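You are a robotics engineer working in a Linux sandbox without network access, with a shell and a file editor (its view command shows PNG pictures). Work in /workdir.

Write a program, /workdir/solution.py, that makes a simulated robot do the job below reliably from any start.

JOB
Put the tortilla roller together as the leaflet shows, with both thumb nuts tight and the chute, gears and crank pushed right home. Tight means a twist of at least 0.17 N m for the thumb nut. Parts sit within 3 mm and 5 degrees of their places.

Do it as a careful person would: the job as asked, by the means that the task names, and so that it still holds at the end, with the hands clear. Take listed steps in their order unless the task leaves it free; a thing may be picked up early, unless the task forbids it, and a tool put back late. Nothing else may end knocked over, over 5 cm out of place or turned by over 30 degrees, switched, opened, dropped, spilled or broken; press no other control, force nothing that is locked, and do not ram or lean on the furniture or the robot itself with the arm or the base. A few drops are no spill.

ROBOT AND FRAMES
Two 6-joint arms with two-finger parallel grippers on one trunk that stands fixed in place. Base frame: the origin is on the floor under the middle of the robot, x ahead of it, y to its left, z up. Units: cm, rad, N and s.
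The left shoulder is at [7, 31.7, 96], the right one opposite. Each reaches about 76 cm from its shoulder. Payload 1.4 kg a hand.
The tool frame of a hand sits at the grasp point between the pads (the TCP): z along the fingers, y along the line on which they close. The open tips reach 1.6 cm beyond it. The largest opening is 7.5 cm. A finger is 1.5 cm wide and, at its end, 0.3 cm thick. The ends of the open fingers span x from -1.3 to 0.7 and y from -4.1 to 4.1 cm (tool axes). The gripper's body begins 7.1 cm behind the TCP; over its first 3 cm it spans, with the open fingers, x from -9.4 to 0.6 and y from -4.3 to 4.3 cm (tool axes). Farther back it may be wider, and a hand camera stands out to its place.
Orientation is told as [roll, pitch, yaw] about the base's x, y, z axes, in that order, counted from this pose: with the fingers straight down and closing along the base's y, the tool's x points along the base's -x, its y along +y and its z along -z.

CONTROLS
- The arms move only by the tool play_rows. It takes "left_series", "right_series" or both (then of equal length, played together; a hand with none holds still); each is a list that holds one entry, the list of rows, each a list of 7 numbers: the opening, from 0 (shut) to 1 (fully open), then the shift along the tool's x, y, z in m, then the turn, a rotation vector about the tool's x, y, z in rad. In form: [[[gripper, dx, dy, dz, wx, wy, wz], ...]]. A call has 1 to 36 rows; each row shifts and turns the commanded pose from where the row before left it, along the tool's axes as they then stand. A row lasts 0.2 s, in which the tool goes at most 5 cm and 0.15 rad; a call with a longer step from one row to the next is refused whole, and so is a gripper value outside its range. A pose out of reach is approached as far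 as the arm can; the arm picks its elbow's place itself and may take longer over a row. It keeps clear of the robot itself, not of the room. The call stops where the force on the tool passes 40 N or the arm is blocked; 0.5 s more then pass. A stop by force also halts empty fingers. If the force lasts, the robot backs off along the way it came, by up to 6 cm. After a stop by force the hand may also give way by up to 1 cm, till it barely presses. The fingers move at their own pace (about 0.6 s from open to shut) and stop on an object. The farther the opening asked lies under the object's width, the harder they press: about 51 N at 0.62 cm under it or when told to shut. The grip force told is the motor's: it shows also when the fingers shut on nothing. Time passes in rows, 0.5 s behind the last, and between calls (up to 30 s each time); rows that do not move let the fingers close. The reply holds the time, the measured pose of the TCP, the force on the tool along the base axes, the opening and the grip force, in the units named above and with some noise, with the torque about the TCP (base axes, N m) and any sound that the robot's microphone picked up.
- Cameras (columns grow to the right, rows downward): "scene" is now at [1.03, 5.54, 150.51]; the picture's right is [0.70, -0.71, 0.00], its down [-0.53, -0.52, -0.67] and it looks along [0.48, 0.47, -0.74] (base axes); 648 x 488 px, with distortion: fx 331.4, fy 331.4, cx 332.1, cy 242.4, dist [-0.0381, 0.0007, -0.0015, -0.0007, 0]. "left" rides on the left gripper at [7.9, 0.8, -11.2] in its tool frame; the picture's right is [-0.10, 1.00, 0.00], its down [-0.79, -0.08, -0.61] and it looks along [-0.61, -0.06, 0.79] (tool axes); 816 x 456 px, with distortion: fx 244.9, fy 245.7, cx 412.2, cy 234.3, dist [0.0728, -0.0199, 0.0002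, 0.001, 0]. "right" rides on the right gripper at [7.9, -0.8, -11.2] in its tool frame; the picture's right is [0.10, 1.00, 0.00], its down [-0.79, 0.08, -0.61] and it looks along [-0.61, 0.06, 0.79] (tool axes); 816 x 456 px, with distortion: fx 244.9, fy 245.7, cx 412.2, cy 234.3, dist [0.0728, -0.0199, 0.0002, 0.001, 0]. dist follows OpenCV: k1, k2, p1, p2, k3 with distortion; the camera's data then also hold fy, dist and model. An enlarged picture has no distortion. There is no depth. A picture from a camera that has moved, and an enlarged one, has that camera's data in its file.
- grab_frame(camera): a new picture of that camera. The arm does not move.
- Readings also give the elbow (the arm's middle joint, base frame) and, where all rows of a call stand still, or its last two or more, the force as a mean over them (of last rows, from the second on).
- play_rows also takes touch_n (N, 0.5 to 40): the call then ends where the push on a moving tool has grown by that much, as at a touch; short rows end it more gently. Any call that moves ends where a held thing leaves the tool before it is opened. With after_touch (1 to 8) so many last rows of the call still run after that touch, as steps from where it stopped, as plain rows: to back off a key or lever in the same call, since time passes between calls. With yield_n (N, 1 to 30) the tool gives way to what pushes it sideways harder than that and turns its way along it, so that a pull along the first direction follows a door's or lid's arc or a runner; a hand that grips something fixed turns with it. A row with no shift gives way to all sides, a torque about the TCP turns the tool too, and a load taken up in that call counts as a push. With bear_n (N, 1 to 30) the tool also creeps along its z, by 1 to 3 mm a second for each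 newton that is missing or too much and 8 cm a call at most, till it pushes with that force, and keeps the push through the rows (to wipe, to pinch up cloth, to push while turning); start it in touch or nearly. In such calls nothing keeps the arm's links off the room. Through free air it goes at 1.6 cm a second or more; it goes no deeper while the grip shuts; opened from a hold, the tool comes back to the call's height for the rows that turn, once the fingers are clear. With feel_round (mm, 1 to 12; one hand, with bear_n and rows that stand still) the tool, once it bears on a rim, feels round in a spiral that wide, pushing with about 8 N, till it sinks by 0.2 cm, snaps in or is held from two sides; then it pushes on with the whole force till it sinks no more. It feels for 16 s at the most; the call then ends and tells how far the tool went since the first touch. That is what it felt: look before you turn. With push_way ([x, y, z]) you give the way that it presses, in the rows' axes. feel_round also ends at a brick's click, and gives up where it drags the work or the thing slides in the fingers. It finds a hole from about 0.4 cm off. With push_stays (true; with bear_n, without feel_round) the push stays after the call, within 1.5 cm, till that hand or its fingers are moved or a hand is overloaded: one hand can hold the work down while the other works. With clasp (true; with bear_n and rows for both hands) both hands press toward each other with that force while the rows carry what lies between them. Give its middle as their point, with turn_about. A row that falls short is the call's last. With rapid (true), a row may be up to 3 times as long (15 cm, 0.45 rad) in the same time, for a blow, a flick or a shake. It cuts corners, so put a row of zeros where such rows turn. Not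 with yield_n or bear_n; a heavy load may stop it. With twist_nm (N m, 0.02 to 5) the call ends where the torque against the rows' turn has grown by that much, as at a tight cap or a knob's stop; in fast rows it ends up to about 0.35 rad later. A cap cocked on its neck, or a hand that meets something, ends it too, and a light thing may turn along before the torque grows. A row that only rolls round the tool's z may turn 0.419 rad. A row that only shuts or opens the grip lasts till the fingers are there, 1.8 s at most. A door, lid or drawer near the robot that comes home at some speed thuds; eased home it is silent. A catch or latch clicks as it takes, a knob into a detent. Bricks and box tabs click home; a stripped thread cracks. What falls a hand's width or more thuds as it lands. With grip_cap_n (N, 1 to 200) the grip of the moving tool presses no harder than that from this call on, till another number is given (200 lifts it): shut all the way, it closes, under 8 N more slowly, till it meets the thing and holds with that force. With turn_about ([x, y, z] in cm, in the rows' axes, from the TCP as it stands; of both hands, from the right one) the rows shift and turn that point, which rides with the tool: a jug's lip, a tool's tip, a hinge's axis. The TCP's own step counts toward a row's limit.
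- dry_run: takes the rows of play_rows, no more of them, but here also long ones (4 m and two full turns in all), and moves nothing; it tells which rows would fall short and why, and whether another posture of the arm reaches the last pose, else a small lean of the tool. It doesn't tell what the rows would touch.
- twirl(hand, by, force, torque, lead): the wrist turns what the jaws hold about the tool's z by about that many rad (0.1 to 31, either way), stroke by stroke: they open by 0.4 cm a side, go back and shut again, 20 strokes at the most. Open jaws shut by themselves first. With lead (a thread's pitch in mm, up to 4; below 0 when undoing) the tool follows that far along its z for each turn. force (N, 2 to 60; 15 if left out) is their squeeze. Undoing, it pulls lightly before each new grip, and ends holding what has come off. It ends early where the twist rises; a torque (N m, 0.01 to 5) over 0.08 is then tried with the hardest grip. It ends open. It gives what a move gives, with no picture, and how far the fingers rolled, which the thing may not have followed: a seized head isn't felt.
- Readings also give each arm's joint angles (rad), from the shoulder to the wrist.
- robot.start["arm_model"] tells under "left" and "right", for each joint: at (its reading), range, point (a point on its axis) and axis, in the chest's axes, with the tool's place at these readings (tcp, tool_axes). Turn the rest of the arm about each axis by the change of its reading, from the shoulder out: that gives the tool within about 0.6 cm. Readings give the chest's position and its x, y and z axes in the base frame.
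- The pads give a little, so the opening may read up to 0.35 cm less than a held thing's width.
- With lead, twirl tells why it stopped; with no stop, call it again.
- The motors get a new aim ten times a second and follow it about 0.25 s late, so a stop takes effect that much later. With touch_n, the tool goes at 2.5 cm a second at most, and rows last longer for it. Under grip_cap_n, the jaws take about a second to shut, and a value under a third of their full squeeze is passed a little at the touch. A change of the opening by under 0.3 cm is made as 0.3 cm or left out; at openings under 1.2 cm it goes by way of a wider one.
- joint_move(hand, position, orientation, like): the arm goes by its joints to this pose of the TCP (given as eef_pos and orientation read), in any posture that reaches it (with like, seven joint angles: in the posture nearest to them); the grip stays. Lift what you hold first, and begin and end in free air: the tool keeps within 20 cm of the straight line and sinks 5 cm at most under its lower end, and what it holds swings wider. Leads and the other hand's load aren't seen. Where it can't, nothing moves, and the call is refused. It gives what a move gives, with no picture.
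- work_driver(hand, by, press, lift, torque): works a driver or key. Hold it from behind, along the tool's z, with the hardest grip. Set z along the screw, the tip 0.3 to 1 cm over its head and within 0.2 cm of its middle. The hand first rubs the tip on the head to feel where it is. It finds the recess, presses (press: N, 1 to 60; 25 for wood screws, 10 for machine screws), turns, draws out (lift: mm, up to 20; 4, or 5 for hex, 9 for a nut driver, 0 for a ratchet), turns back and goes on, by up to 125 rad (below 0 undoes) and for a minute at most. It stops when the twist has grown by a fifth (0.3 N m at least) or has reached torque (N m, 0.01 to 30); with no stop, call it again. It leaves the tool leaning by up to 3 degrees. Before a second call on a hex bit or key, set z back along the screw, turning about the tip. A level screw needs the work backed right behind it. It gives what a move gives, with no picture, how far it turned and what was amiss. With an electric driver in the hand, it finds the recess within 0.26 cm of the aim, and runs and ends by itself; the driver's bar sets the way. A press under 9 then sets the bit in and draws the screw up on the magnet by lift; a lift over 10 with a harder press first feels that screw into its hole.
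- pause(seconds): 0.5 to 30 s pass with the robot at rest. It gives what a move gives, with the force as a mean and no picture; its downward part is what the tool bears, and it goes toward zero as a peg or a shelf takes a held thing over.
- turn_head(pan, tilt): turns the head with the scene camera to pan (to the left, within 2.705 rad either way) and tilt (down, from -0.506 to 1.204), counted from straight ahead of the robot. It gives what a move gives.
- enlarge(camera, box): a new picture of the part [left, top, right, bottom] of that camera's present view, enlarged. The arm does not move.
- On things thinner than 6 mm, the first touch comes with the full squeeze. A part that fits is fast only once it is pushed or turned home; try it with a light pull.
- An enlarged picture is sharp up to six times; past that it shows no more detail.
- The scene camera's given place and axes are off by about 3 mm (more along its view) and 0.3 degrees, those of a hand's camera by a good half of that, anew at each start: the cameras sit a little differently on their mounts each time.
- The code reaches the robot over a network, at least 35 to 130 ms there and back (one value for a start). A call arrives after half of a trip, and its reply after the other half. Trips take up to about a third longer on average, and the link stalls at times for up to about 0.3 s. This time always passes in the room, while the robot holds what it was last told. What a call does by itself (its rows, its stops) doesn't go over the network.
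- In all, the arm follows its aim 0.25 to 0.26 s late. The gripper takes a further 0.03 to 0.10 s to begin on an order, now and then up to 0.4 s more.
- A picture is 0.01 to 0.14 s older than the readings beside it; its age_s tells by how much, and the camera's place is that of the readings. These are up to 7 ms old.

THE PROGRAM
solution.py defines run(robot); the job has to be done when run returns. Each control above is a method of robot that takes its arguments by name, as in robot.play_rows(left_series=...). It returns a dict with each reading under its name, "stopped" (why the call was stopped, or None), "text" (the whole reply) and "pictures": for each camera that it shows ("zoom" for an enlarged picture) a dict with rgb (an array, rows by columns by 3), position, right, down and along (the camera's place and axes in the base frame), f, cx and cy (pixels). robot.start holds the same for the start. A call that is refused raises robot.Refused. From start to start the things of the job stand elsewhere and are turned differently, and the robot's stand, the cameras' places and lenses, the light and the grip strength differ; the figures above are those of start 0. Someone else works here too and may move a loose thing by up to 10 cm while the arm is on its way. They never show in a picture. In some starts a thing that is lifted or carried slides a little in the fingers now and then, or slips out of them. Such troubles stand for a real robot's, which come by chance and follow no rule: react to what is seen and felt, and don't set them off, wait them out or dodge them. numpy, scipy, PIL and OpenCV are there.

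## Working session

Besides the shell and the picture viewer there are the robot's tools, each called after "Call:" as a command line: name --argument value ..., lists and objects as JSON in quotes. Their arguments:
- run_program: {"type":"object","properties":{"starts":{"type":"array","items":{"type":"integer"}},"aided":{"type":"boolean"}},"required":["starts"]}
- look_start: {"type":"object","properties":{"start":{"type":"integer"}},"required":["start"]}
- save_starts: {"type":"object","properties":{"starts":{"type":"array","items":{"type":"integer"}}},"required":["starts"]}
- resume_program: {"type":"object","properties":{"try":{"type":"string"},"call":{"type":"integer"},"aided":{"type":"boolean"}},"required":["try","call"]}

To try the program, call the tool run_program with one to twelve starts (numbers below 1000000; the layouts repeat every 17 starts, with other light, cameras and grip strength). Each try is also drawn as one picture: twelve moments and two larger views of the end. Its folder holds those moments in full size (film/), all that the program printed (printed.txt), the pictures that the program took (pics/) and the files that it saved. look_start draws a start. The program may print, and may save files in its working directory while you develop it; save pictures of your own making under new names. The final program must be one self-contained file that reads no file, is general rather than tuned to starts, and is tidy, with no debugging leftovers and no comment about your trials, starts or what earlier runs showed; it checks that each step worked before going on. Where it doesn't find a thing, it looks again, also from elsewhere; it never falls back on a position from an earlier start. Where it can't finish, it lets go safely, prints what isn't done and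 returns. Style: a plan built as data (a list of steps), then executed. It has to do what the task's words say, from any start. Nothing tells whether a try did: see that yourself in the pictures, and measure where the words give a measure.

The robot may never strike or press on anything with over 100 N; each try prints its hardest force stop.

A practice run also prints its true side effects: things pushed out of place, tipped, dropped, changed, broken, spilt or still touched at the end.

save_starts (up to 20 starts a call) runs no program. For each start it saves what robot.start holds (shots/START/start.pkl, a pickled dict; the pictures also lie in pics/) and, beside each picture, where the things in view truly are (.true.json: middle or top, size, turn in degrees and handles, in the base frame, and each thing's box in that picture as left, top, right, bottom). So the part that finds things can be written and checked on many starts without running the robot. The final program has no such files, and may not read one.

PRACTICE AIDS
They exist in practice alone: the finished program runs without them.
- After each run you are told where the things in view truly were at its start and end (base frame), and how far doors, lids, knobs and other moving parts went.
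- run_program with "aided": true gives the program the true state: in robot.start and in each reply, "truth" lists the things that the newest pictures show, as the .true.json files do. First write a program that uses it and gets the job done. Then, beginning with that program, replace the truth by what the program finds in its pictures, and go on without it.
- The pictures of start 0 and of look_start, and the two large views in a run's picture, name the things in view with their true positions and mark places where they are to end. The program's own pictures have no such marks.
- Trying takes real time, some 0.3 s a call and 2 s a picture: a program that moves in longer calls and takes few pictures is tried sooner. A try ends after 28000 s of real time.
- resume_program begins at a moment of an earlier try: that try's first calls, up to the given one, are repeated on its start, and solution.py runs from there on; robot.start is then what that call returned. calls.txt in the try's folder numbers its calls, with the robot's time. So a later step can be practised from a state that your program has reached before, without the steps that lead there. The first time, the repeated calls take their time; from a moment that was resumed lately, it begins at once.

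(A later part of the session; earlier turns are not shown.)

```bash
cd /workdir; cat src/e_arm.py src/z_main.py
```

```text
# ---------------------------------------------------------------- the arms

SIDES = {'left': 1, 'right': -1}
WIDEST, STRETCHED = 7.5, 0.8
UPPER_ARM, FOREARM, FOREARM_BEND, WRIST_LINK = 26.405, 25.22, 0.2397, 7.4
WRIST_TO_TCP = np.array([4.44, 0, 16.62])
JOINT_AXES = (2, 1, 1, 1, 0, 2)
JOINT_STEPS = ((2, 0, 0), (0, 0, UPPER_ARM), (-FOREARM * np.sin(FOREARM_BEND), 0, FOREARM * np.cos(FOREARM_BEND)),
               (0, 0, WRIST_LINK), (0, 0, 0), WRIST_TO_TCP)
LOWEST = np.array([-2.5, -1.536, FOREARM_BEND + 0.2, -1.536, -1.536, -2.059])
HIGHEST = np.array([2.5, 2.059, 3.054, 1.536, 1.536, 2.059])
JOINT_LEVERS = np.array([45, 45, 35, 22, 17, 12])
LINK_BALLS = ([(2, (0, 0, 0), 5.5), (3, (0, 0, 0), 5.2), (4, (0, 0, 0), 4.0), (4, (-5.5, 0, 0), 4.6)]
              + [(2, np.multiply(JOINT_STEPS[2], share), 4.8) for share in (0.25, 0.5, 0.75)])
LINK_RADII = np.array([ball[2] for ball in LINK_BALLS])


def links(side, angles):
    """The poses of the six links and of the tool, for a stack of joint angles."""
    angles = np.asarray(angles, float)
    M, poses = shift(6, 30 * side, 96), []
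    for k, axis in enumerate(JOINT_AXES):
        a, b = (axis + 1) % 3, (axis + 2) % 3
        joint = np.tile(np.eye(4), angles.shape[:-1] + (1, 1))
        joint[..., a, a] = joint[..., b, b] = np.cos(angles[..., k])
        joint[..., b, a], joint[..., a, b] = np.sin(angles[..., k]), -np.sin(angles[..., k])
        poses.append(M @ joint)
        M = poses[-1] @ shift(*JOINT_STEPS[k])
    return poses + [M]


def angles_for(side, poses):
    """The joint angles for a stack of tool poses; out of reach, the elbow comes out straight."""
    R = poses[..., :3, :3]
    wrist = poses[..., :3, 3] - R @ WRIST_TO_TCP - [6, 30 * side, 96]
    swing = np.arctan2(wrist[..., 1], wrist[..., 0])
    cos, sin = np.cos(swing)[..., None], np.sin(swing)[..., None]
    outward, across = cos * R[..., 0, :] + sin * R[..., 1, :], cos * R[..., 1, :] - sin * R[..., 0, :]
    pitch = np.arctan2(outward[..., 2], R[..., 2, 2]) % (2 * np.pi)
    reach = np.hypot(wrist[..., 0], wrist[..., 1]) - 2 - WRIST_LINK * np.sin(pitch)
    height = wrist[..., 2] - WRIST_LINK * np.cos(pitch)
    fold = np.arccos(np.clip((reach ** 2 + height ** 2 - UPPER_ARM ** 2 - FOREARM ** 2) / (2 * UPPER_ARM * FOREARM), -1, 1))
    shoulder = np.arctan2(reach, height) - np.arctan2(FOREARM * np.sin(fold), UPPER_ARM + FOREARM * np.cos(fold))
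    return np.stack([swing, shoulder, fold + FOREARM_BEND, pitch - shoulder - fold - FOREARM_BEND,
                     np.arcsin(np.clip(-across[..., 2], -1, 1)), np.arctan2(across[..., 0], across[..., 1])], -1)


def eased(count):
    """Shares of a way, from its first step to its end, that start and stop gently."""
    pace = np.minimum(np.minimum(np.arange(1, count + 1), np.arange(count, 0, -1)), 3)
    return np.cumsum(pace) / pace.sum()


def zoom_box(view, points, least):
    pixels = view.project(points)
    low, high = np.clip(pixels.min(0), 0, view.size), np.clip(pixels.max(0), 0, view.size)
    half = view.size / 2 * np.clip(((high - low) / view.size).max(), least, 1)
    middle = np.clip((low + high) / 2, half, view.size - half)
    return [int(round(v)) for v in (*(middle - half), *(middle + half))]


class Link:
    """The robot's controls, and its newest readings."""

    def __init__(self, robot):
        self.robot, self.readings = robot, dict(robot.start)

    def call(self, control, **arguments):
        reply = getattr(self.robot, control)(**arguments)
        self.readings.update(reply)
        return reply


class Arm:
    """One arm, steered by where its hand truly is. The errors of its readings are learnt from its camera's views
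    of the frame: those of its stand, of its joints' zeros, their sag, and their play, which moving renews."""

    STAND, ZEROS, SAG, PLAY, WOBBLE = slice(0, 6), slice(6, 12), slice(12, 14), slice(14, 20), slice(20, 26)
    SIZES = np.array([0.3, 0.3, 0.2, 0.003, 0.003, 0.005, 0.015, 0.035, 0.035, 0.035, 0.035, 0.05, 0.008, 0.008]
                     + [0.0015, 0.003, 0.003, 0.004, 0.006, 0.008] + [0.03] * 3 + [0.001] * 3)
    BACKLASH = 0.0021
    TRAIL = np.array([0.0008, 0.0015, 0.0015, 0.003, 0.003, 0.0026])

    def __init__(self, link, name):
        self.link, self.name, self.side = link, name, SIDES[name]
        self.errors, self.spread = np.zeros(len(self.SIZES)), np.diag(self.SIZES ** 2)
        self.lens = View(link.robot.start['pictures'][name])
        self.mount = inverse(self.reading) @ self.lens.pose
        self.eye, self.gains = None, 1
        self.asked, self.lag, self.ways = self.opening, 0.0, np.zeros(6)
        self.home = self.angles

    def told(self, what):
        return self.link.readings[f'{self.name}_{what}']

    @property
    def reading(self):
        return rigid(Rotation.from_euler('xyz', self.told('orientation')).as_matrix() * [-1, 1, -1], self.told('eef_pos'))

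    @property
    def opening(self):
        return self.told('opening')

    @property
    def force(self):
        return np.array(self.told('wrist_force'), float)

    @property
    def pose(self):
        return self.true_pose(self.reading, self.errors)

    @property
    def angles(self):
        return angles_for(self.side, self.pose)

    def true_pose(self, reading, errors):
        angles = angles_for(self.side, reading)
        upper, lower = np.sin(angles[1]), np.sin(angles[1] + angles[2] - FOREARM_BEND)
        angles = angles + errors[self.ZEROS] + errors[self.PLAY]
        angles[:3] += [self.lag, *errors[self.SAG] * [upper + lower - 1.5, lower - 1]]
        return nudge(errors[self.STAND], (50, 0, TABLE)) @ links(self.side, angles)[-1] @ nudge(errors[self.WOBBLE])

    def reading_for(self, pose):
        reading = pose
        for _ in range(4):
            reading = reading @ inverse(self.true_pose(reading, self.errors)) @ pose
        return reading

    def slack(self, angles):
        """How far the joints stay from their limits."""
        read = angles - self.errors[self.ZEROS]
        return np.minimum(read - LOWEST, HIGHEST - read).min(-1)

    def balls(self, angles, opening):
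        """Centres and radii of the balls that fill the hand and the forearm, for a stack of joint angles."""
        poses = links(self.side, angles)
        hand = HAND[:, :3] + np.multiply.outer(np.multiply.outer(opening, HAND[:, 4] / 2), Y)
        hand = hand @ np.swapaxes(poses[-1][..., :3, :3], -1, -2) + poses[-1][..., None, :3, 3]
        rest = np.stack([poses[k][..., :3, :] @ np.append(point, 1) for k, point, _ in LINK_BALLS], -2)
        return np.concatenate([hand, rest], -2), np.concatenate([HAND[:, 3], LINK_RADII])

    def silhouette(self, angles, opening):
        """The same balls with those of the upper arm, for one set of joint angles."""
        centres, radii = self.balls(angles, opening)
        upper_arm = np.linspace(*(M[:3, 3] for M in links(self.side, angles)[1:3]), 6)
        return np.vstack([centres, upper_arm]), np.append(radii, np.full(6, 5.0))

    def solids(self):
        centres, radii = self.balls(self.angles, self.opening)
        hand = [box((-9.5, -6.5, -15), (0.7, 6.5, FINGER_END), self.pose), box((0, -2.5, -14.5), (10.5, 2.5, -10), self.pose)]
        return hand + [rod(r, -r, r, at=shift(*c)) for c, r in zip(centres[len(HAND):], radii[len(HAND):])]

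    # ---- seeing

    def look(self, points, least=0.17):
        """A picture of these points, taken anew if the arm had not come to rest."""
        for again in range(3):
            if again:
                self.rest()
            self.lens.pose, eye = self.pose @ self.mount, moved(self.reading, self.eye)
            picture = self.link.call('enlarge', camera=self.name, box=zoom_box(self.lens, points, least))['pictures']['zoom']
            if norm(picture['position'] - eye) < 0.06:
                break
        return View(picture, self.lens.pose, [(hand_shape(self.opening), self.pose)], self.gains)

    def check_mount(self):
        """Notes where the camera is said to sit, and finds how it truly sits from the fingers that it sees."""
        self.rest()
        self.eye = moved(inverse(self.reading), self.link.call('grab_frame', camera=self.name)['pictures'][self.name]['position'])
        fingers = hand_shape(self.opening, with_body=False)
        view = self.look(moved(self.pose, corners((-3, -5.5, -5), (1, 5.5, 3))))
        view.pose, view.blocked_by = self.mount, []
        fit = Fit(fingers, np.eye(4), [view], leeway(np.eye(4), 0.18, 0.003))
        if fit.match > 0.4:
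            self.mount = inverse(fit.pose) @ self.mount

    def camera_rates(self, errors, pivot):
        """How the camera's pose changes, as a twist about the pivot, with each error."""
        reading = self.reading
        back = inverse(self.true_pose(reading, errors))
        changes = [self.true_pose(reading, errors + step) @ back for step in np.diag(self.SIZES) * 0.01]
        return np.array([np.concatenate([moved(M, pivot) - pivot, turn_of(M)]) for M in changes]).T / (self.SIZES * 0.01)

    def doubt(self, pivot):
        rates = self.camera_rates(self.errors, pivot)
        return np.linalg.cholesky(rates @ self.spread @ rates.T)

    def learn(self, pose, spread, pivot):
        """Takes in a measured pose of the tool, whose own errors are twists about the pivot."""
        errors = self.errors
        for _ in range(3):
            rates = self.camera_rates(errors, pivot)
            M = pose @ inverse(self.true_pose(self.reading, errors))
            miss = np.concatenate([moved(M, pivot) - pivot, turn_of(M)]) + rates @ (errors - self.errors)
            gain = self.spread @ rates.T @ np.linalg.inv(rates @ self.spread @ rates.T + spread)
            errors = self.errors + gain @ miss
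        self.errors, self.spread = errors, self.spread - gain @ rates @ self.spread
        self.spread = (self.spread + self.spread.T) / 2

    def forget(self, travel):
        keep = np.ones(len(self.SIZES))
        keep[self.PLAY] = np.exp(-travel / 0.3 - travel.max() / 1.5)
        keep[self.WOBBLE] = 0.7 * np.exp(-travel.max() / 0.1)
        self.errors = self.errors * keep
        self.spread = self.spread * np.outer(keep, keep) + np.diag((1 - keep ** 2) * self.SIZES ** 2)

    # ---- moving

    def play(self, poses, openings=None, **options):
        """Plays a row for each of these true poses, or more where the arm is stretched, leading each joint by as much
        as it trails. Returns why it stopped early, if it did."""
        openings = [self.asked] * len(poses) if openings is None else openings
        angles = angles_for(self.side, np.array([self.pose, *poses]))
        self.forget(np.abs(np.diff(angles, axis=0)).sum(0))
        targets, rows, first_ways = [self.reading], [], self.ways
        for pose, step in zip(poses, np.diff(angles, axis=0)):
            self.ways = np.sign(step) + (self.ways - np.sign(step)) * np.exp(-np.abs(step) / 0.005)
            if abs(step[0]) > 0.0008:
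                self.lag = -self.BACKLASH * np.sign(step[0])
            aim = angles_for(self.side, self.reading_for(pose))
            targets.append(links(self.side, aim + self.TRAIL * (self.ways - first_ways))[-1])
        for start, end, opening, elbows in zip(targets, targets[1:], openings, zip(angles[:, 2], angles[1:, 2])):
            step = inverse(start) @ end
            count = int(max(norm(step[:3, 3]) / 4.9, norm(turn_of(step)) / 0.147) / (3 if options.get('rapid') else 1)) + 1
            count = max(count, int(np.ptp(np.minimum(elbows, STRETCHED)) / 0.06) + 1)
            for k in range(count):
                part = inverse(between(start, end, k / count)) @ between(start, end, (k + 1) / count)
                rows.append([float(np.clip(opening / WIDEST, 0, 1)), *map(float, part[:3, 3] / 100), *map(float, turn_of(part))])
        for first in range(0, len(rows), 36):
            self.asked = rows[first:first + 36][-1][0] * WIDEST
            stopped = self.link.call('play_rows', **{self.name + '_series': [rows[first:first + 36]]}, **options)['stopped']
            if stopped:
                return stopped
        overshoot = angles_for(self.side, self.reading)[0] - aim[0]
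        if overshoot * self.lag > 0:
            self.lag = np.clip(self.lag - overshoot / 2, -self.BACKLASH, self.BACKLASH)
        return None

    def line(self, start, end, pace):
        twist = gap(start, end)
        count = int(np.ceil(max(norm(twist[:3]) / pace, norm(twist[3:]) / min(pace / 15, 0.12), 0.1)))
        return [between(start, end, share) for share in eased(count + 2 * (count > 2))]

    def glide(self, target, pace=1.0, **options):
        """Goes straight to the target, by `pace` cm a row."""
        return self.play(self.line(self.pose, target, pace), **options)

    def home_in(self, target, within=0.15, tries=2, **options):
        """Goes to the target and makes up for what the joints' friction holds back. Returns why it was stopped, if it was."""
        for _ in range(tries):
            miss = gap(self.pose, target)
            if norm(miss[:3]) < within and norm(miss[3:]) < within / 6:
                break
            if stopped := self.glide(target, **options):
                return stopped
        return None

    def follow(self, corners_, pace=3.5):
        """Goes through these joint angles."""
        fine = np.concatenate([np.linspace(a, b, 40) for a, b in zip(corners_, corners_[1:])])
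        tools = links(self.side, fine)[-1]
        shifts = np.linalg.norm(np.diff(tools[:, :3, 3], axis=0), axis=1) / pace
        turns = np.linalg.norm(np.diff(tools[:, :3, :3], axis=0), axis=(1, 2)) / np.sqrt(2) / 0.13
        marks = np.append(0, np.cumsum(np.maximum(shifts, turns) + 1e-9))
        steps = eased(int(marks[-1]) + 3) * marks[-1]
        return self.play(links(self.side, np.stack([np.interp(steps, marks, column) for column in fine.T], 1))[-1])

    def bear(self, way, force, rows=6):
        """Creeps along the way till the tool pushes with this force."""
        step = np.diff(angles_for(self.side, np.array([self.pose, shift(*way) @ self.pose])), axis=0)[0]
        self.forget(np.abs(step))
        self.ways, self.lag = np.tanh(step / 0.005), -self.BACKLASH * np.tanh(step[0] / 0.005)
        return self.link.call('play_rows', **{self.name + '_series': [[[self.asked / WIDEST] + [0.0] * 6] * rows]}, bear_n=force,
                              push_way=[float(v) for v in way @ self.pose[:3, :3]])['stopped']

    def grip(self, opening):
        self.asked = float(np.clip(opening, 0, WIDEST))
        rows = [[self.asked / WIDEST] + [0.0] * 6] * 2
        self.link.call('play_rows', **{self.name + '_series': [rows]})

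    def rest(self):
        self.grip(self.asked)


class Head:
    """The scene camera, turned toward the work."""

    def __init__(self, link):
        self.link, self.correction, self.gains = link, np.eye(4), 1
        self.lens = View(link.robot.start['pictures']['scene'])

    def face(self, point):
        way = point - self.lens.pose[:3, 3]
        self.link.call('turn_head', pan=float(np.arctan2(way[1], way[0])), tilt=float(min(np.arctan2(-way[2], norm(way[:2])), 1.2)))
        self.lens, self.correction = View(self.link.call('grab_frame', camera='scene')['pictures']['scene']), np.eye(4)

    def correct(self, motion):
        self.correction, self.lens.pose = motion @ self.correction, motion @ self.lens.pose

    def look(self, points, least=0.17):
        picture = self.link.call('enlarge', camera='scene', box=zoom_box(self.lens, points, least))['pictures']['zoom']
        return View(picture, self.correction @ camera_pose(picture), gains=self.gains)


# ---------------------------------------------------------------- the plan
# A slot gives a part's place in the machine's axes, the way out of it, how far out the part may sit once it is
# let go, the ways in, how to seat the part, the roller whose square end it goes on, and how far aside it may sit.

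Slot = collections.namedtuple('Slot', 'name kind place out loose entries seat shaft aside', defaults=[None, np.inf])
Step = collections.namedtuple('Step', 'title action slot', defaults=[None])

BASE = Slot('base', CHUTE, (0, -1.1, BASE_TOP), -Y, 6.6, chute_entries, seat_chute)
REAR = Slot('rear', PLAIN, (0, AXLE_Y, AXLE_HEIGHT), Z, 0.4, roller_entries, seat_roller)
FRONT = Slot('front', FORMING, (0, -AXLE_Y, AXLE_HEIGHT), Z, 0.4, roller_entries, seat_roller)
LEFT_WALL = Slot('left wall', BAR, (-STUD_X, 0, 10.2), Z, 0.4, bar_entries, seat_firmly)
RIGHT_WALL = Slot('right wall', BAR, (STUD_X, 0, 10.2), Z, 0.4, bar_entries, seat_firmly)
LEFT_STUD = Slot('left stud', NUT, (-STUD_X, 0, 12.2), Z, 1.1, nut_entries, seat_nut)
RIGHT_STUD = Slot('right stud', NUT, (STUD_X, 0, 12.2), Z, 1.1, nut_entries, seat_nut)
REAR_SQUARE = Slot('rear square', GEAR, (-9.45, AXLE_Y, AXLE_HEIGHT), -X, 1.7, gear_entries, seat_firmly, REAR)
FRONT_SQUARE = Slot('front square', GEAR, (-9.45, -AXLE_Y, AXLE_HEIGHT), -X, 1.7, gear_entries, seat_firmly, FRONT)
RIGHT_SQUARE = Slot('right square', CRANK, (8.62, -AXLE_Y, AXLE_HEIGHT), X, 1.9, crank_entries, seat_firmly, FRONT)
RODS = Slot('rods', HOPPER, (0, 0, 9.2), Z, 0.3, hopper_entries, seat_firmly, aside=0.21)

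PLAN = [
    Step('find the frame', locate_frame),
    Step('find the parts', survey),
    Step('learn where the hands truly are', calibrate_arms),
    Step('find what the head could not see', search_from_hands),
    Step('clear the way for the chute', clear_the_way),
    Step('set the chute on the base', put_in, BASE),
    Step('push the chute home', push_home, BASE),
    Step('lay the plain roller in the rear slots', put_in, REAR),
    Step('lay the forming roller in the front slots', put_in, FRONT),
    Step('put a bearing bar on the left wall', put_in, LEFT_WALL),
    Step('put a bearing bar on the right wall', put_in, RIGHT_WALL),
    Step('start a thumb nut on the left stud', put_in, LEFT_STUD),
    Step('tighten the left thumb nut', tighten, LEFT_STUD),
    Step('start a thumb nut on the right stud', put_in, RIGHT_STUD),
    Step('tighten the right thumb nut', tighten, RIGHT_STUD),
    Step('put a gear on the plain roller', put_in, REAR_SQUARE),
    Step('push the rear gear home', push_home, REAR_SQUARE),
    Step('put a gear on the forming roller', put_in, FRONT_SQUARE),
    Step('push the front gear home', push_home, FRONT_SQUARE),
    Step('put the crank on the forming roller', put_in, RIGHT_SQUARE),
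    Step('push the crank home', push_home, RIGHT_SQUARE),
    Step('see that the rear gear is still home', keep_home, REAR_SQUARE),
    Step('see that the front gear is still home', keep_home, FRONT_SQUARE),
    Step('see that the crank is still home', keep_home, RIGHT_SQUARE),
    Step('set the hopper on the rods', put_in, RODS),
]
MOST_SETBACKS = 4


def free_the_hands(room):
    """Sets down whatever is still held, and parks the arms."""
    carry = room.carry
    if carry is not None and carry.arm.opening > 0.1:
        put_down(carry, Planner(room, carry.part).entry(carry, rest_first=True))
    elif carry is not None:
        carry.abandon()
    park(room)


def is_done(room, step):
    return step.title in room.done and (step.slot is None or room.part_in(step.slot) is not None)


def attempt(room, step, after_setback):
    if after_setback and room.hands:
        free_the_hands(room)
        survey(room)
    if step.slot is None:
        step.action(room)
    else:
        room.done -= {other.title for other in PLAN[PLAN.index(step):] if other.slot is step.slot}
        step.action(room, step.slot)
    room.done.add(step.title)


def work(room, refused):
    setbacks, failed = collections.Counter(), False
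    while step := next((step for step in PLAN if not is_done(room, step)), None):
        try:
            attempt(room, step, failed)
            failed = False
        except (Trouble, refused, np.linalg.LinAlgError) as trouble:
            print(f'Setback at "{step.title}": {trouble}.')
            setbacks[step.title] += 1
            failed = True
            if setbacks[step.title] > MOST_SETBACKS:
                return


def run(robot):
    room = Room(Link(robot))
    work(room, robot.Refused)
    try:
        free_the_hands(room)
    except (Trouble, robot.Refused) as trouble:
        print(f'The hands are not clear: {trouble}.')
    undone = [step.title for step in PLAN if not is_done(room, step)]
    print('Not done: ' + '; '.join(undone) + '.' if undone else 'The tortilla roller is put together.')
```

```bash
cd /workdir; cat src/f_room.py src/g_plan.py
```

```text
# ---------------------------------------------------------------- the room, and ways through it

class Trouble(Exception):
    """Something went otherwise than planned."""


class Part:
    """A thing and where it is taken to be. It may sit in a slot, be perched on the machine, or have got lost from that place."""

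    def __init__(self, kind, pose=None):
        self.kind, self.pose, self.slot, self.perched, self.lost = kind, pose, None, False, False

    @property
    def solids(self):
        return placed(self.kind.solids, self.pose)

    @property
    def centre(self):
        return moved(self.pose, self.kind.middle)

    def corners(self, border=0.0):
        return moved(self.pose, corners(self.kind.shape.low - border, self.kind.shape.high + border))


ROBOT_SOLIDS = [box((-20, -41, 0), (16, 41, 89)), rod(8, 89, 160, (-1, 0))]
WORKTOP = [box((-60, -26, -5), (60, 60, -0.3)), box((-80, -80, -74), (-46.4, 60, 120)), box((54, -60, -74), (90, 60, 18))]
BACKDROP = [box((-32, 0, 0), (32, 20, 32), shift(0, 14, 0) @ turn(X, -20 * DEG))]


class Room:
    """Where the frame, the parts and the arms are; `hands` are the arms that are ready for work. It also recalls
    which kinds may have toppled, where each was sought in vain, how often each was wanted and not to be seen,
    the tool poses at which a hold has failed, and the spots of the table that the head could not see."""

    def __init__(self, link):
        self.link, self.head, self.arms = link, Head(link), [Arm(link, name) for name in SIDES]
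        self.frame, self.board, self.leaflet = None, Part(BOARD), Part(LEAFLET)
        self.parts = [self.leaflet, self.board, *map(Part, (CHUTE, HOPPER, PLAIN, FORMING, CRANK, BAR, BAR, GEAR, GEAR, NUT, NUT))]
        self.hands, self.carry, self.done = [], None, set()
        self.toppled, self.missed_at, self.wanted = set(), collections.defaultdict(list), collections.Counter()
        self.poor_holds, self.unseen = [], np.zeros((0, 3))

    def part_in(self, slot):
        return next((part for part in self.parts if part.slot == slot.name), None)

    def ground(self, point):
        on_board = self.board.pose is not None and (np.abs(moved(inverse(self.board.pose), point))[:2] < BOARD.shape.high[:2]).all()
        return TABLE + BOARD_TOP * on_board

    def obstacles(self, arm, without=(), more=()):
        solids = ROBOT_SOLIDS + list(more)
        if self.frame is not None:
            solids = solids + placed(WORKTOP + FRAME_SOLIDS + BACKDROP * (self.leaflet.pose is None), self.frame)
        solids = solids + [solid for part in self.parts if part.pose is not None and part not in without for solid in part.solids]
        return Obstacles(solids + [solid for other in self.arms if arm not in (None, other) for solid in other.solids()])

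    def sights(self, without=()):
        return [(part.kind.shape, part.pose) for part in self.parts if part.pose is not None and part not in without]

    def arm_balls(self):
        balls = [arm.silhouette(arm.angles, arm.opening) for arm in self.arms]
        return np.vstack([centres for centres, _ in balls]), np.concatenate([radii for _, radii in balls]) + 0.25

    def scene(self, points, without=(), least=0.17):
        """A scene picture of these points that knows what stands in the way."""
        view = self.head.look(points, least)
        view.blocked_by, view.balls = self.sights(without), self.arm_balls()
        return view


def clearance(arm, angles, opening, obstacles, load=None, far=2.0, margin=0.0):
    """The least gap between the obstacles and the arm with its load (points in the tool's axes), for a stack of angles.
    All but the fingers count as thicker by the margin."""
    centres, radii = arm.balls(angles, opening)
    radii = radii + margin * (radii >= 1.4)
    least = np.minimum(*((obstacles.distance(centres[..., some, :], far + radii[some].max()) - radii[some]).min(-1)
                         for some in (radii < 1.4, radii >= 1.4)))
    if load is not None:
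        tools = links(arm.side, angles)[-1]
        points = load @ np.swapaxes(tools[..., :3, :3], -1, -2) + tools[..., None, :3, 3]
        least = np.minimum(least, obstacles.distance(points, far).min(-1))
    return least


def raised(arm, angles, up, back):
    """Joint angles with the hand higher and nearer, and leaning forward as far as the wrist needs it."""
    outward = np.array([np.cos(angles[0]), np.sin(angles[0]), 0])
    pose = shift(*(up * Z - back * outward)) @ links(arm.side, angles)[-1]
    options = angles_for(arm.side, np.array([turn(np.cross(outward, Z), lean, pose[:3, 3]) @ pose for lean in np.arange(12) * 0.08]))
    return list(options[arm.slack(options) > 0.04][:1])


def shortest(nodes, free):
    """The shortest way from the first of these joint angles to the second by free straight ways between them, or None."""
    lengths = np.linalg.norm((np.array(nodes)[:, None] - np.array(nodes)) * JOINT_LEVERS, axis=2) + 3
    proven = np.zeros(lengths.shape, bool)
    while (before := dijkstra(lengths, indices=1, return_predecessors=True)[1])[0] >= 0:
        way = [0]
        while way[-1] != 1:
            way.append(before[way[-1]])
        for a, b in zip(way, way[1:]):
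            if not proven[a, b] and not free(nodes[a], nodes[b]):
                lengths[a, b] = lengths[b, a] = np.inf
                break
            proven[a, b] = proven[b, a] = True
        else:
            return [nodes[k] for k in way]
    return None


def roam(arm, start, end, free):
    """Grows a tree of free ways from either end till the two meet. Returns the joint angles on the way between."""
    trees, chance = ([[start]], [[end]]), np.random.default_rng(0)
    for k in range(1500):
        own, other = trees[k % 2], trees[1 - k % 2]
        way = own[int(len(own) * chance.random() ** 0.5)]
        step = way[-1] + chance.normal(size=6) * chance.choice([1.5, 4, 9]) / JOINT_LEVERS
        if arm.slack(step) > 0.04 and free(way[-1], step):
            own.append(way + [step])
            for rest in (min(other, key=lambda rest: norm((rest[-1] - step) * JOINT_LEVERS)), other[-1]):
                if free(step, rest[-1]):
                    return own[-1][1:] + rest[1:]
    return []


def route(arm, start, end, opening, obstacles, load=None, gap_wanted=1.8):
    """A short list of joint angles from start to end with free straight ways between them, or None."""
    ends = np.array([start, end])
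    room_at_ends = np.minimum(clearance(arm, ends, opening, obstacles, load), gap_wanted)
    centres_at_ends = arm.balls(ends, opening)[0]

    def free(a, b):
        angles = np.linspace(a, b, int(norm((b - a) * JOINT_LEVERS) / 1.2) + 3)
        away = np.linalg.norm(arm.balls(angles, opening)[0][:, None, 0] - centres_at_ends[:, 0], axis=2)
        needed = np.minimum((room_at_ends - 0.1 - 0.3 * np.abs(room_at_ends) + 0.15 * away).min(1), gap_wanted)
        return (clearance(arm, angles, opening, obstacles, load) >= needed).all()

    nodes = list(angles_for(arm.side, links(arm.side, ends)[-1] @ shift(z=-6)))
    for angles in (start, end, (start + end) / 2):
        for up, back in ((2, 0), (5, 0), (9, 0), (14, 0), (20, 4), (2, 5), (8, 7), (14, 12), (24, 15)):
            nodes += raised(arm, angles, up, back)
    nodes = [start, end] + [angles for angles in nodes if arm.slack(angles) > 0.04 and free(angles, angles)]
    return shortest(nodes, free) or shortest(nodes + roam(arm, start, end, free), free)


# ---------------------------------------------------------------- choosing an arm and a hold

HOVER, REACH_IN = 4.0, 1.2
DETOUR = 7
DOWNWARD = np.diag([-1.0, 1, -1])
RESTING_SPOTS = [(x, y) for x in range(-40, 41, 2) for y in range(-21, 8, 2)]
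OFF_THE_TABLE = [box((-60, -60, 0), (60, -24.6, 12)), box((47, -60, 0), (90, 60, 12))]


class Entry:
    """A way to put a part in or down: its poses from where it hovers to where it is let go, and its price.
    A way to put it down also tells the pose in which it comes to rest."""

    def __init__(self, poses, cost=0.0, rest=None):
        self.poses, self.cost, self.rest = np.array(poses), cost, rest


# An arm's grip on a part, told for the turn `same` that leaves the part as it is, and the side (tool axes) from which
# the hand comes. A hold that is too skewed to carry the part comes with the poses through which to drag it.
Hold = collections.namedtuple('Hold', 'cost arm same grip width side drag', defaults=[-Z, None])


def strain(arm, tools):
    """Joint angles for tool poses (moments last), and a price that rises near the joints' limits."""
    angles = angles_for(arm.side, tools)
    slack = arm.slack(angles).min(-1)
    return angles, np.where((slack > 0.05) & (tools[..., -1, 2, 2] < 0.1), 0.12 / np.maximum(slack, 0.05), np.inf)


def squeeze(gaps):
    return np.where(gaps > 0.04, 0.25 / (np.maximum(gaps, 0) + 0.12), np.inf)


def approach(tools, sides=-Z):
    stages = np.stack([tools, tools, tools, shift(z=1.5) @ tools], -3)
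    stages[..., :3, 3] += np.array([0, 1.5, HOVER, 0])[:, None] * (tools[..., :3, :3] @ sides[..., None])[..., None, :, 0]
    return stages


def pick_gaps(room, arm, part, pose, angles, widths, margin=0.35):
    """How closely the hand passes all things on these approaches to the part at this pose."""
    floor = box((-15, -15, -2), (15, 15, 0), shift(*pose[:2, 3], moved(pose, part.kind.skin)[:, 2].min()))
    obstacles = room.obstacles(None, [part], placed(part.kind.solids, pose) + [floor])
    return clearance(arm, angles[:, :3], widths[:, None] + REACH_IN, obstacles, margin=margin).min(1) if len(angles) else np.zeros(0)


def squirming(kind, tools, widths):
    """The price of pinching a roller's drum askew, from which it rolls out of the fingers."""
    return 30 * tools[..., 2, 1] ** 2 * (widths > 3) * (kind in ROLLERS)


def pick_costs(room, arm, part, pose, roughly=False):
    """The price of each of the kind's grips (columns) on the part at this pose, for each of its like turns (rows)."""
    kind = part.kind
    tools = (pose @ kind.alike)[:, None] @ kind.grips
    angles, costs = strain(arm, tools[:, :, None] if roughly else approach(tools))
    if not roughly:
        reached = np.isfinite(costs)
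        costs[reached] += squeeze(pick_gaps(room, arm, part, pose, angles[reached], np.broadcast_to(kind.widths, costs.shape)[reached]))
    return costs + kind.costs + squirming(kind, tools, kind.widths)


def entry_costs(room, arm, part, entry, turns, grips_, widths, roughly=False, grace=0.0):
    """The price of the entry for each grip (columns), with the part turned in each of these ways (rows)."""
    tools = np.moveaxis((entry.poses[:, None] @ turns)[:, :, None] @ grips_, 0, 2)
    leaving = tools[:, :, -1:] @ np.array([shift(z=z) for z in (0, -1.5, -3)])
    angles, costs = strain(arm, np.concatenate([tools, leaving], 2))
    openings = np.broadcast_to(widths[:, None] + part.kind.release * (np.arange(angles.shape[2]) >= len(entry.poses)), angles.shape[:3])
    if np.isfinite(costs).any() and not roughly:
        obstacles = room.obstacles(None, [part])
        for moments, weight in ((slice(-3, -2), 1), (slice(None), 0.5)):
            left = np.isfinite(costs)
            if left.any():
                costs[left] += weight * squeeze(clearance(arm, angles[left][:, moments], openings[left][:, moments], obstacles).min(1) + grace)
    return costs + entry.cost


class Planner:
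    """Finds the cheapest way to bring a part to one of its entries: at once, or by way of a free place on the table."""

    def __init__(self, room, part, entries=(), keep_free=()):
        self.room, self.part, self.kind, self.entries, self.keep_free = room, part, part.kind, entries, keep_free
        self.endings = {}

    def ending(self, arm):
        """What the cheapest entry costs with each grip."""
        if arm not in self.endings:
            kind, costs = self.kind, np.full(len(self.kind.grips), np.inf)
            for entry in self.entries:
                costs = np.minimum(costs, entry_costs(self.room, arm, self.part, entry, kind.alike, kind.grips, kind.widths).min(0))
            self.endings[arm] = costs
        return self.endings[arm]

    def onward(self, pose, roughly):
        """What it costs to bring the part in from this pose; failing that, to lift and turn it; failing that, to drag it on."""
        goals = np.array([entry.poses[-1] for entry in self.entries] or [pose])[:, None] @ self.kind.alike
        further = 2 * DETOUR + 2 * np.linalg.norm((goals - pose)[..., :3, :3], axis=(2, 3)).min()
        lifted = min((pick_costs(self.room, arm, self.part, pose, roughly) + np.minimum(self.ending(arm), further)).min()
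                     for arm in self.room.hands)
        return min(lifted, 5 * DETOUR + 0.5 * min(norm(pose[:2, 3] - (6, 30 * arm.side)) for arm in self.room.hands))

    def gaps(self, poses, flattened_to=np.inf, every=2):
        """How far the part stays from the table's edges and from all that stands on it, at these poses."""
        points = self.kind.skin[::every] @ np.swapaxes(poses[..., :3, :3], -1, -2) + poses[..., None, :3, 3]
        points[..., 2] = TABLE + np.clip(points[..., 2] - TABLE, 0.9, flattened_to)
        more = [*self.keep_free, *placed(OFF_THE_TABLE, self.room.frame)]
        return self.room.obstacles(None, [self.part], more).distance(points, 2.0).min(-1)

    def stances(self):
        """Ways to set the part down: as it is let go, as it then rests, and the price. Parts that can roll cost more,
        and a toppled bar is let go at a lean from which it falls upright."""
        kind, rests, toppled = self.kind, self.kind.rests, bool(self.part.pose[2, 2] < 0.7)
        level_ = {GEAR: [(rests[-1], 0)] + [(rests[0] @ spin, 4) for spin in spins(X, 28)[:6:2]],
                  CRANK: [(rest, 0) for rest in rests[:2]],
                  NUT: [(rests[0], 0)] + [(rests[-1], 3)] * toppled}.get(kind, [(rests[0], 0)])
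        leans = [(Y, 21), (Y, 26), (X, 55), (X, 70)] if kind is BAR and toppled else []
        return ([(rest, rest, price) for rest, price in level_]
                + [(kind.grounded(turn(axis, angle * DEG)), shift(y=-4 * axis[0]) @ rests[0], 0.05 * angle) for axis, angle in leans])

    def resting_places(self, stances):
        """Entries that set the part down somewhere free; it costs more to cover a thing."""
        places = np.array([self.room.frame @ shift(*spot) @ M for spot in RESTING_SPOTS for M in spins(Z, 12)])
        poses, rests, prices = zip(*((places @ pose, places @ rest, np.full(len(places), price)) for pose, rest, price in stances))
        poses, rests, prices = map(np.concatenate, (poses, rests, prices))
        some = np.random.default_rng(0).permutation(len(poses))[:12000]
        some = some[self.gaps(poses[some], every=len(self.kind.skin) // 25 + 1) > 0.7][:1200]
        poses, rests, prices = poses[some], rests[some], prices[some]
        gaps = np.minimum(np.minimum(self.gaps(poses), self.gaps(rests)), self.gaps(shift(z=4) @ poses))
        prices = prices + 2 / np.maximum(gaps, 0.1) - 1 + 3 * (self.gaps(poses, 0.9) < 0)
        return [Entry([shift(z=3) @ poses[k], poses[k]], prices[k], rests[k]) for k in np.flatnonzero(gaps > 0.7)[:700]]

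    def drags(self):
        """Entries that move the part a little way, barely lifted."""
        pose, lift, steps = self.part.pose, shift(z=0.4), np.arange(-12, 13, 2)
        drop = TABLE - moved(pose, self.kind.skin)[:, 2].min()
        ends = np.array([shift(x, y, drop) @ turn(Z, yaw * DEG, self.part.centre) @ pose for x in steps for y in steps for yaw in range(-30, 31, 15)])
        ends = ends[self.gaps(ends) > 0.7]
        ways = np.array([[lift @ between(pose, shift(z=max(-drop, 0)) @ end, share) for share in np.linspace(0, 1, 7)] + [end] for end in ends])
        ways = ways[self.gaps(ways[:, :-1]).min(1) > min(0.5, self.gaps(lift @ pose) - 0.1)] if len(ways) else ways
        return [Entry(way, 0.1 * norm(gap(pose, way[-1]) * [1, 1, 1, 10, 10, 10]), way[-1]) for way in ways]

    def best_detour(self, arm, entries, turns, grips_, widths, costs):
        """The cheapest of these entries for grips with these prices, counting what follows: (price, entry, turn, grip)."""
        rough = [(entry_costs(self.room, arm, self.part, entry, turns, grips_, widths, True) + costs).min() for entry in entries]
        rough = [price + self.onward(entry.rest, True) if np.isfinite(price) else price for price, entry in zip(rough, entries)]
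        best = (np.inf, None, None, None)
        for k in np.argsort(rough)[:400]:
            if rough[k] + 2.5 >= best[0]:
                break
            prices = entry_costs(self.room, arm, self.part, entries[k], turns, grips_, widths) + costs
            if np.isfinite(prices.min()) and (price := prices.min() + self.onward(entries[k].rest, False)) < best[0]:
                best = (price, entries[k], *np.unravel_index(prices.argmin(), prices.shape))
        return best

    def dislike(self, tools, near):
        """A price for tool poses that are turned otherwise than `near`, or are like holds that have failed."""
        prices = 0 if near is None else 8 * np.linalg.norm((tools - near)[..., :3, :3], axis=(-2, -1))
        return prices + sum(4 * np.exp(-np.linalg.norm((tools - poor) * [1.5, 1.5, 1.5, 0.3], axis=(-2, -1))) for poor in self.room.poor_holds)

    def skewed_grips(self, arm, near, margin):
        """Searches round the usual grips for pinches that fit where those don't: their tool poses, widths, sides and prices."""
        kind, chance, tip = self.kind, np.random.default_rng(0), 1.1
        seeds = ((self.part.pose @ kind.alike)[:, None] @ kind.grips).reshape(-1, 4, 4)
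        which, skews = chance.integers(len(seeds), size=30000), chance.normal(size=(30000, 4)) * (0.35, 0.35, 0.35, 0.6)
        for spread in (0.2, 0.15, 0.1, 0.1, 0.05, 0.05, 0.03, 0.02, 0.02, 0.01):
            usual, tools = seeds[which], seeds[which]
            tools[:, :3, :3] = Rotation.from_rotvec(skews[:, :3]).as_matrix() @ usual[:, :3, :3]
            tools[:, :3, 3] += tip * (usual - tools)[:, :3, 2]
            skew = np.arccos(np.clip((usual[:, :3, 1] * tools[:, :3, 1]).sum(1), 0.5, 1))
            widths = (kind.widths[which % len(kind.grips)] + tip * np.sin(skew)) / np.cos(skew)
            sides = np.outer(np.sin(skews[:, 3]), X) - np.outer(np.cos(skews[:, 3]), Z)
            angles, prices = strain(arm, approach(tools, sides))
            prices += skews[:, 3] ** 2 + 4 * skew ** 2 + 12 * (tools - usual)[:, 2, 1] ** 2 + squirming(kind, tools, widths) + self.dislike(tools, near)
            prices[(skew > 0.85) | (widths + REACH_IN > WIDEST)] = np.inf
            reached = np.isfinite(prices)
            gaps = pick_gaps(self.room, arm, self.part, self.part.pose, angles[reached], widths[reached], margin)
            prices[reached] += np.where(gaps > 0.04, 2 * squeeze(gaps), 100 - 20 * gaps)
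            order = np.argsort(prices)
            best = order[np.sort(np.unique(which[order], return_index=True)[1])][:40]
            skews = (skews[best, None] + chance.normal(size=(len(best), 60, 4)) * spread * (np.arange(60) > 0)[:, None]).reshape(-1, 4)
            which = np.repeat(which[best], 60)
        best = best[prices[best] < 100]
        return tools[best], widths[best], sides[best], prices[best]

    def hold(self, arms, near=None):
        """The cheapest hold on the lying part, or None; with `near`, one that is turned much like this tool pose."""
        kind, pose, picks, holds = self.kind, self.part.pose, {}, []
        if self.entries and not any(np.isfinite(self.ending(arm)).any() for arm in self.room.hands):
            raise Trouble(f'no hand can put the {kind.name} in its place')
        for arm in arms:
            picks[arm] = pick_costs(self.room, arm, self.part, pose) + self.dislike((pose @ kind.alike)[:, None] @ kind.grips, near)
            costs = picks[arm] + self.ending(arm)
            same, which = np.unravel_index(costs.argmin(), costs.shape)
            holds.append(Hold(costs.min(), arm, kind.alike[same], kind.grips[which], kind.widths[which]))
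        for arm, costs in picks.items():
            if costs.min() + DETOUR + 4 < min(hold.cost for hold in holds):
                some = np.argsort(costs, axis=None)[:min(np.isfinite(costs).sum(), 60)]
                same, which = np.unravel_index(some, costs.shape)
                price, _, _, k = self.best_detour(arm, self.resting_places(self.stances()), kind.alike,
                                                  kind.alike[same] @ kind.grips[which], kind.widths[which], costs.flat[some])
                if k is not None:
                    holds.append(Hold(price + DETOUR, arm, kind.alike[same[k]], kind.grips[which[k]], kind.widths[which[k]]))
        for margin in (0.35, 0, -0.3):
            for arm in arms if np.isinf(min(hold.cost for hold in holds)) else ():
                tools, widths, sides, costs = self.skewed_grips(arm, near, margin)
                if len(tools):
                    grips_ = inverse(pose) @ tools
                    price, entry, _, k = self.best_detour(arm, self.drags(), np.eye(4)[None], grips_, widths, costs)
                    holds.append(Hold(price + DETOUR, arm, np.eye(4), grips_[k], widths[k], sides[k], entry.poses) if entry else
                                 Hold(costs[0] + 20 * DETOUR, arm, np.eye(4), grips_[0], widths[0], sides[0]))
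        return min((hold for hold in holds if np.isfinite(hold.cost)), key=lambda hold: hold.cost, default=None)

    def entry(self, carry, rest_first=False):
        """The cheapest entry for the part as it truly lies in the hand; failing all, one that sets it down as it hangs."""
        grip, width, turns = inverse(carry.held)[None], np.array([carry.width]), self.kind.alike
        price, entry, same = np.inf, None, None
        if not rest_first:
            prices = np.array([entry_costs(self.room, carry.arm, self.part, one, turns, grip, width, grace=0.1)[:, 0] for one in self.entries])
            k, same = np.unravel_index(prices.argmin(), prices.shape)
            price, entry = prices.min(), self.entries[k]
        hanging = [(self.kind.grounded(rigid(carry.pose[:3, :3], np.zeros(3))), self.kind.rests[0], 0)]
        for stances, dear in ((self.stances(), DETOUR + 4), (hanging, np.inf)):
            if price >= dear:
                detour = self.best_detour(carry.arm, self.resting_places(stances), turns, grip, width, 0)
                if detour[0] + DETOUR < price:
                    price, entry, same = detour[:3]
        if np.isinf(price):
            raise Trouble(f'the {self.kind.name} can be brought nowhere with this grip')
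        return Entry(entry.poses @ turns[same], entry.cost, None if entry.rest is None else entry.rest @ turns[same])


def viewpoints(room, arm, target, distances, gap_wanted):
    """Joint angles from which the hand's camera sees the target just past the fingers, and where the camera then is."""
    bearing = np.arctan2(target[1] - 30 * arm.side, target[0] - 6)
    turns = np.array([(bearing + swing, -lean, roll) for swing in np.arange(-3, 4) * 0.4 for lean in np.arange(0, 1.5, 0.2)
                      for roll in np.arange(-4, 5) * 0.4])
    axes = Rotation.from_euler('ZYZ', turns).as_matrix() @ DOWNWARD
    tools = np.tile(np.eye(4), (len(distances), len(axes), 1, 1))
    tools[..., :3, :3] = axes
    for k, distance in enumerate(distances):
        tools[k, :, :3, 3] = target - axes @ (arm.mount[:3, 3] + distance * np.array([-0.33, 0, 0.944]))
    angles = angles_for(arm.side, tools.reshape(-1, 4, 4))
    angles = angles[arm.slack(angles) > 0.15]
    angles = angles[clearance(arm, angles, WIDEST, room.obstacles(arm), far=gap_wanted + 1) > gap_wanted] if len(angles) else angles
    return angles, (links(arm.side, angles)[-1] @ arm.mount)[:, :3, 3]
```

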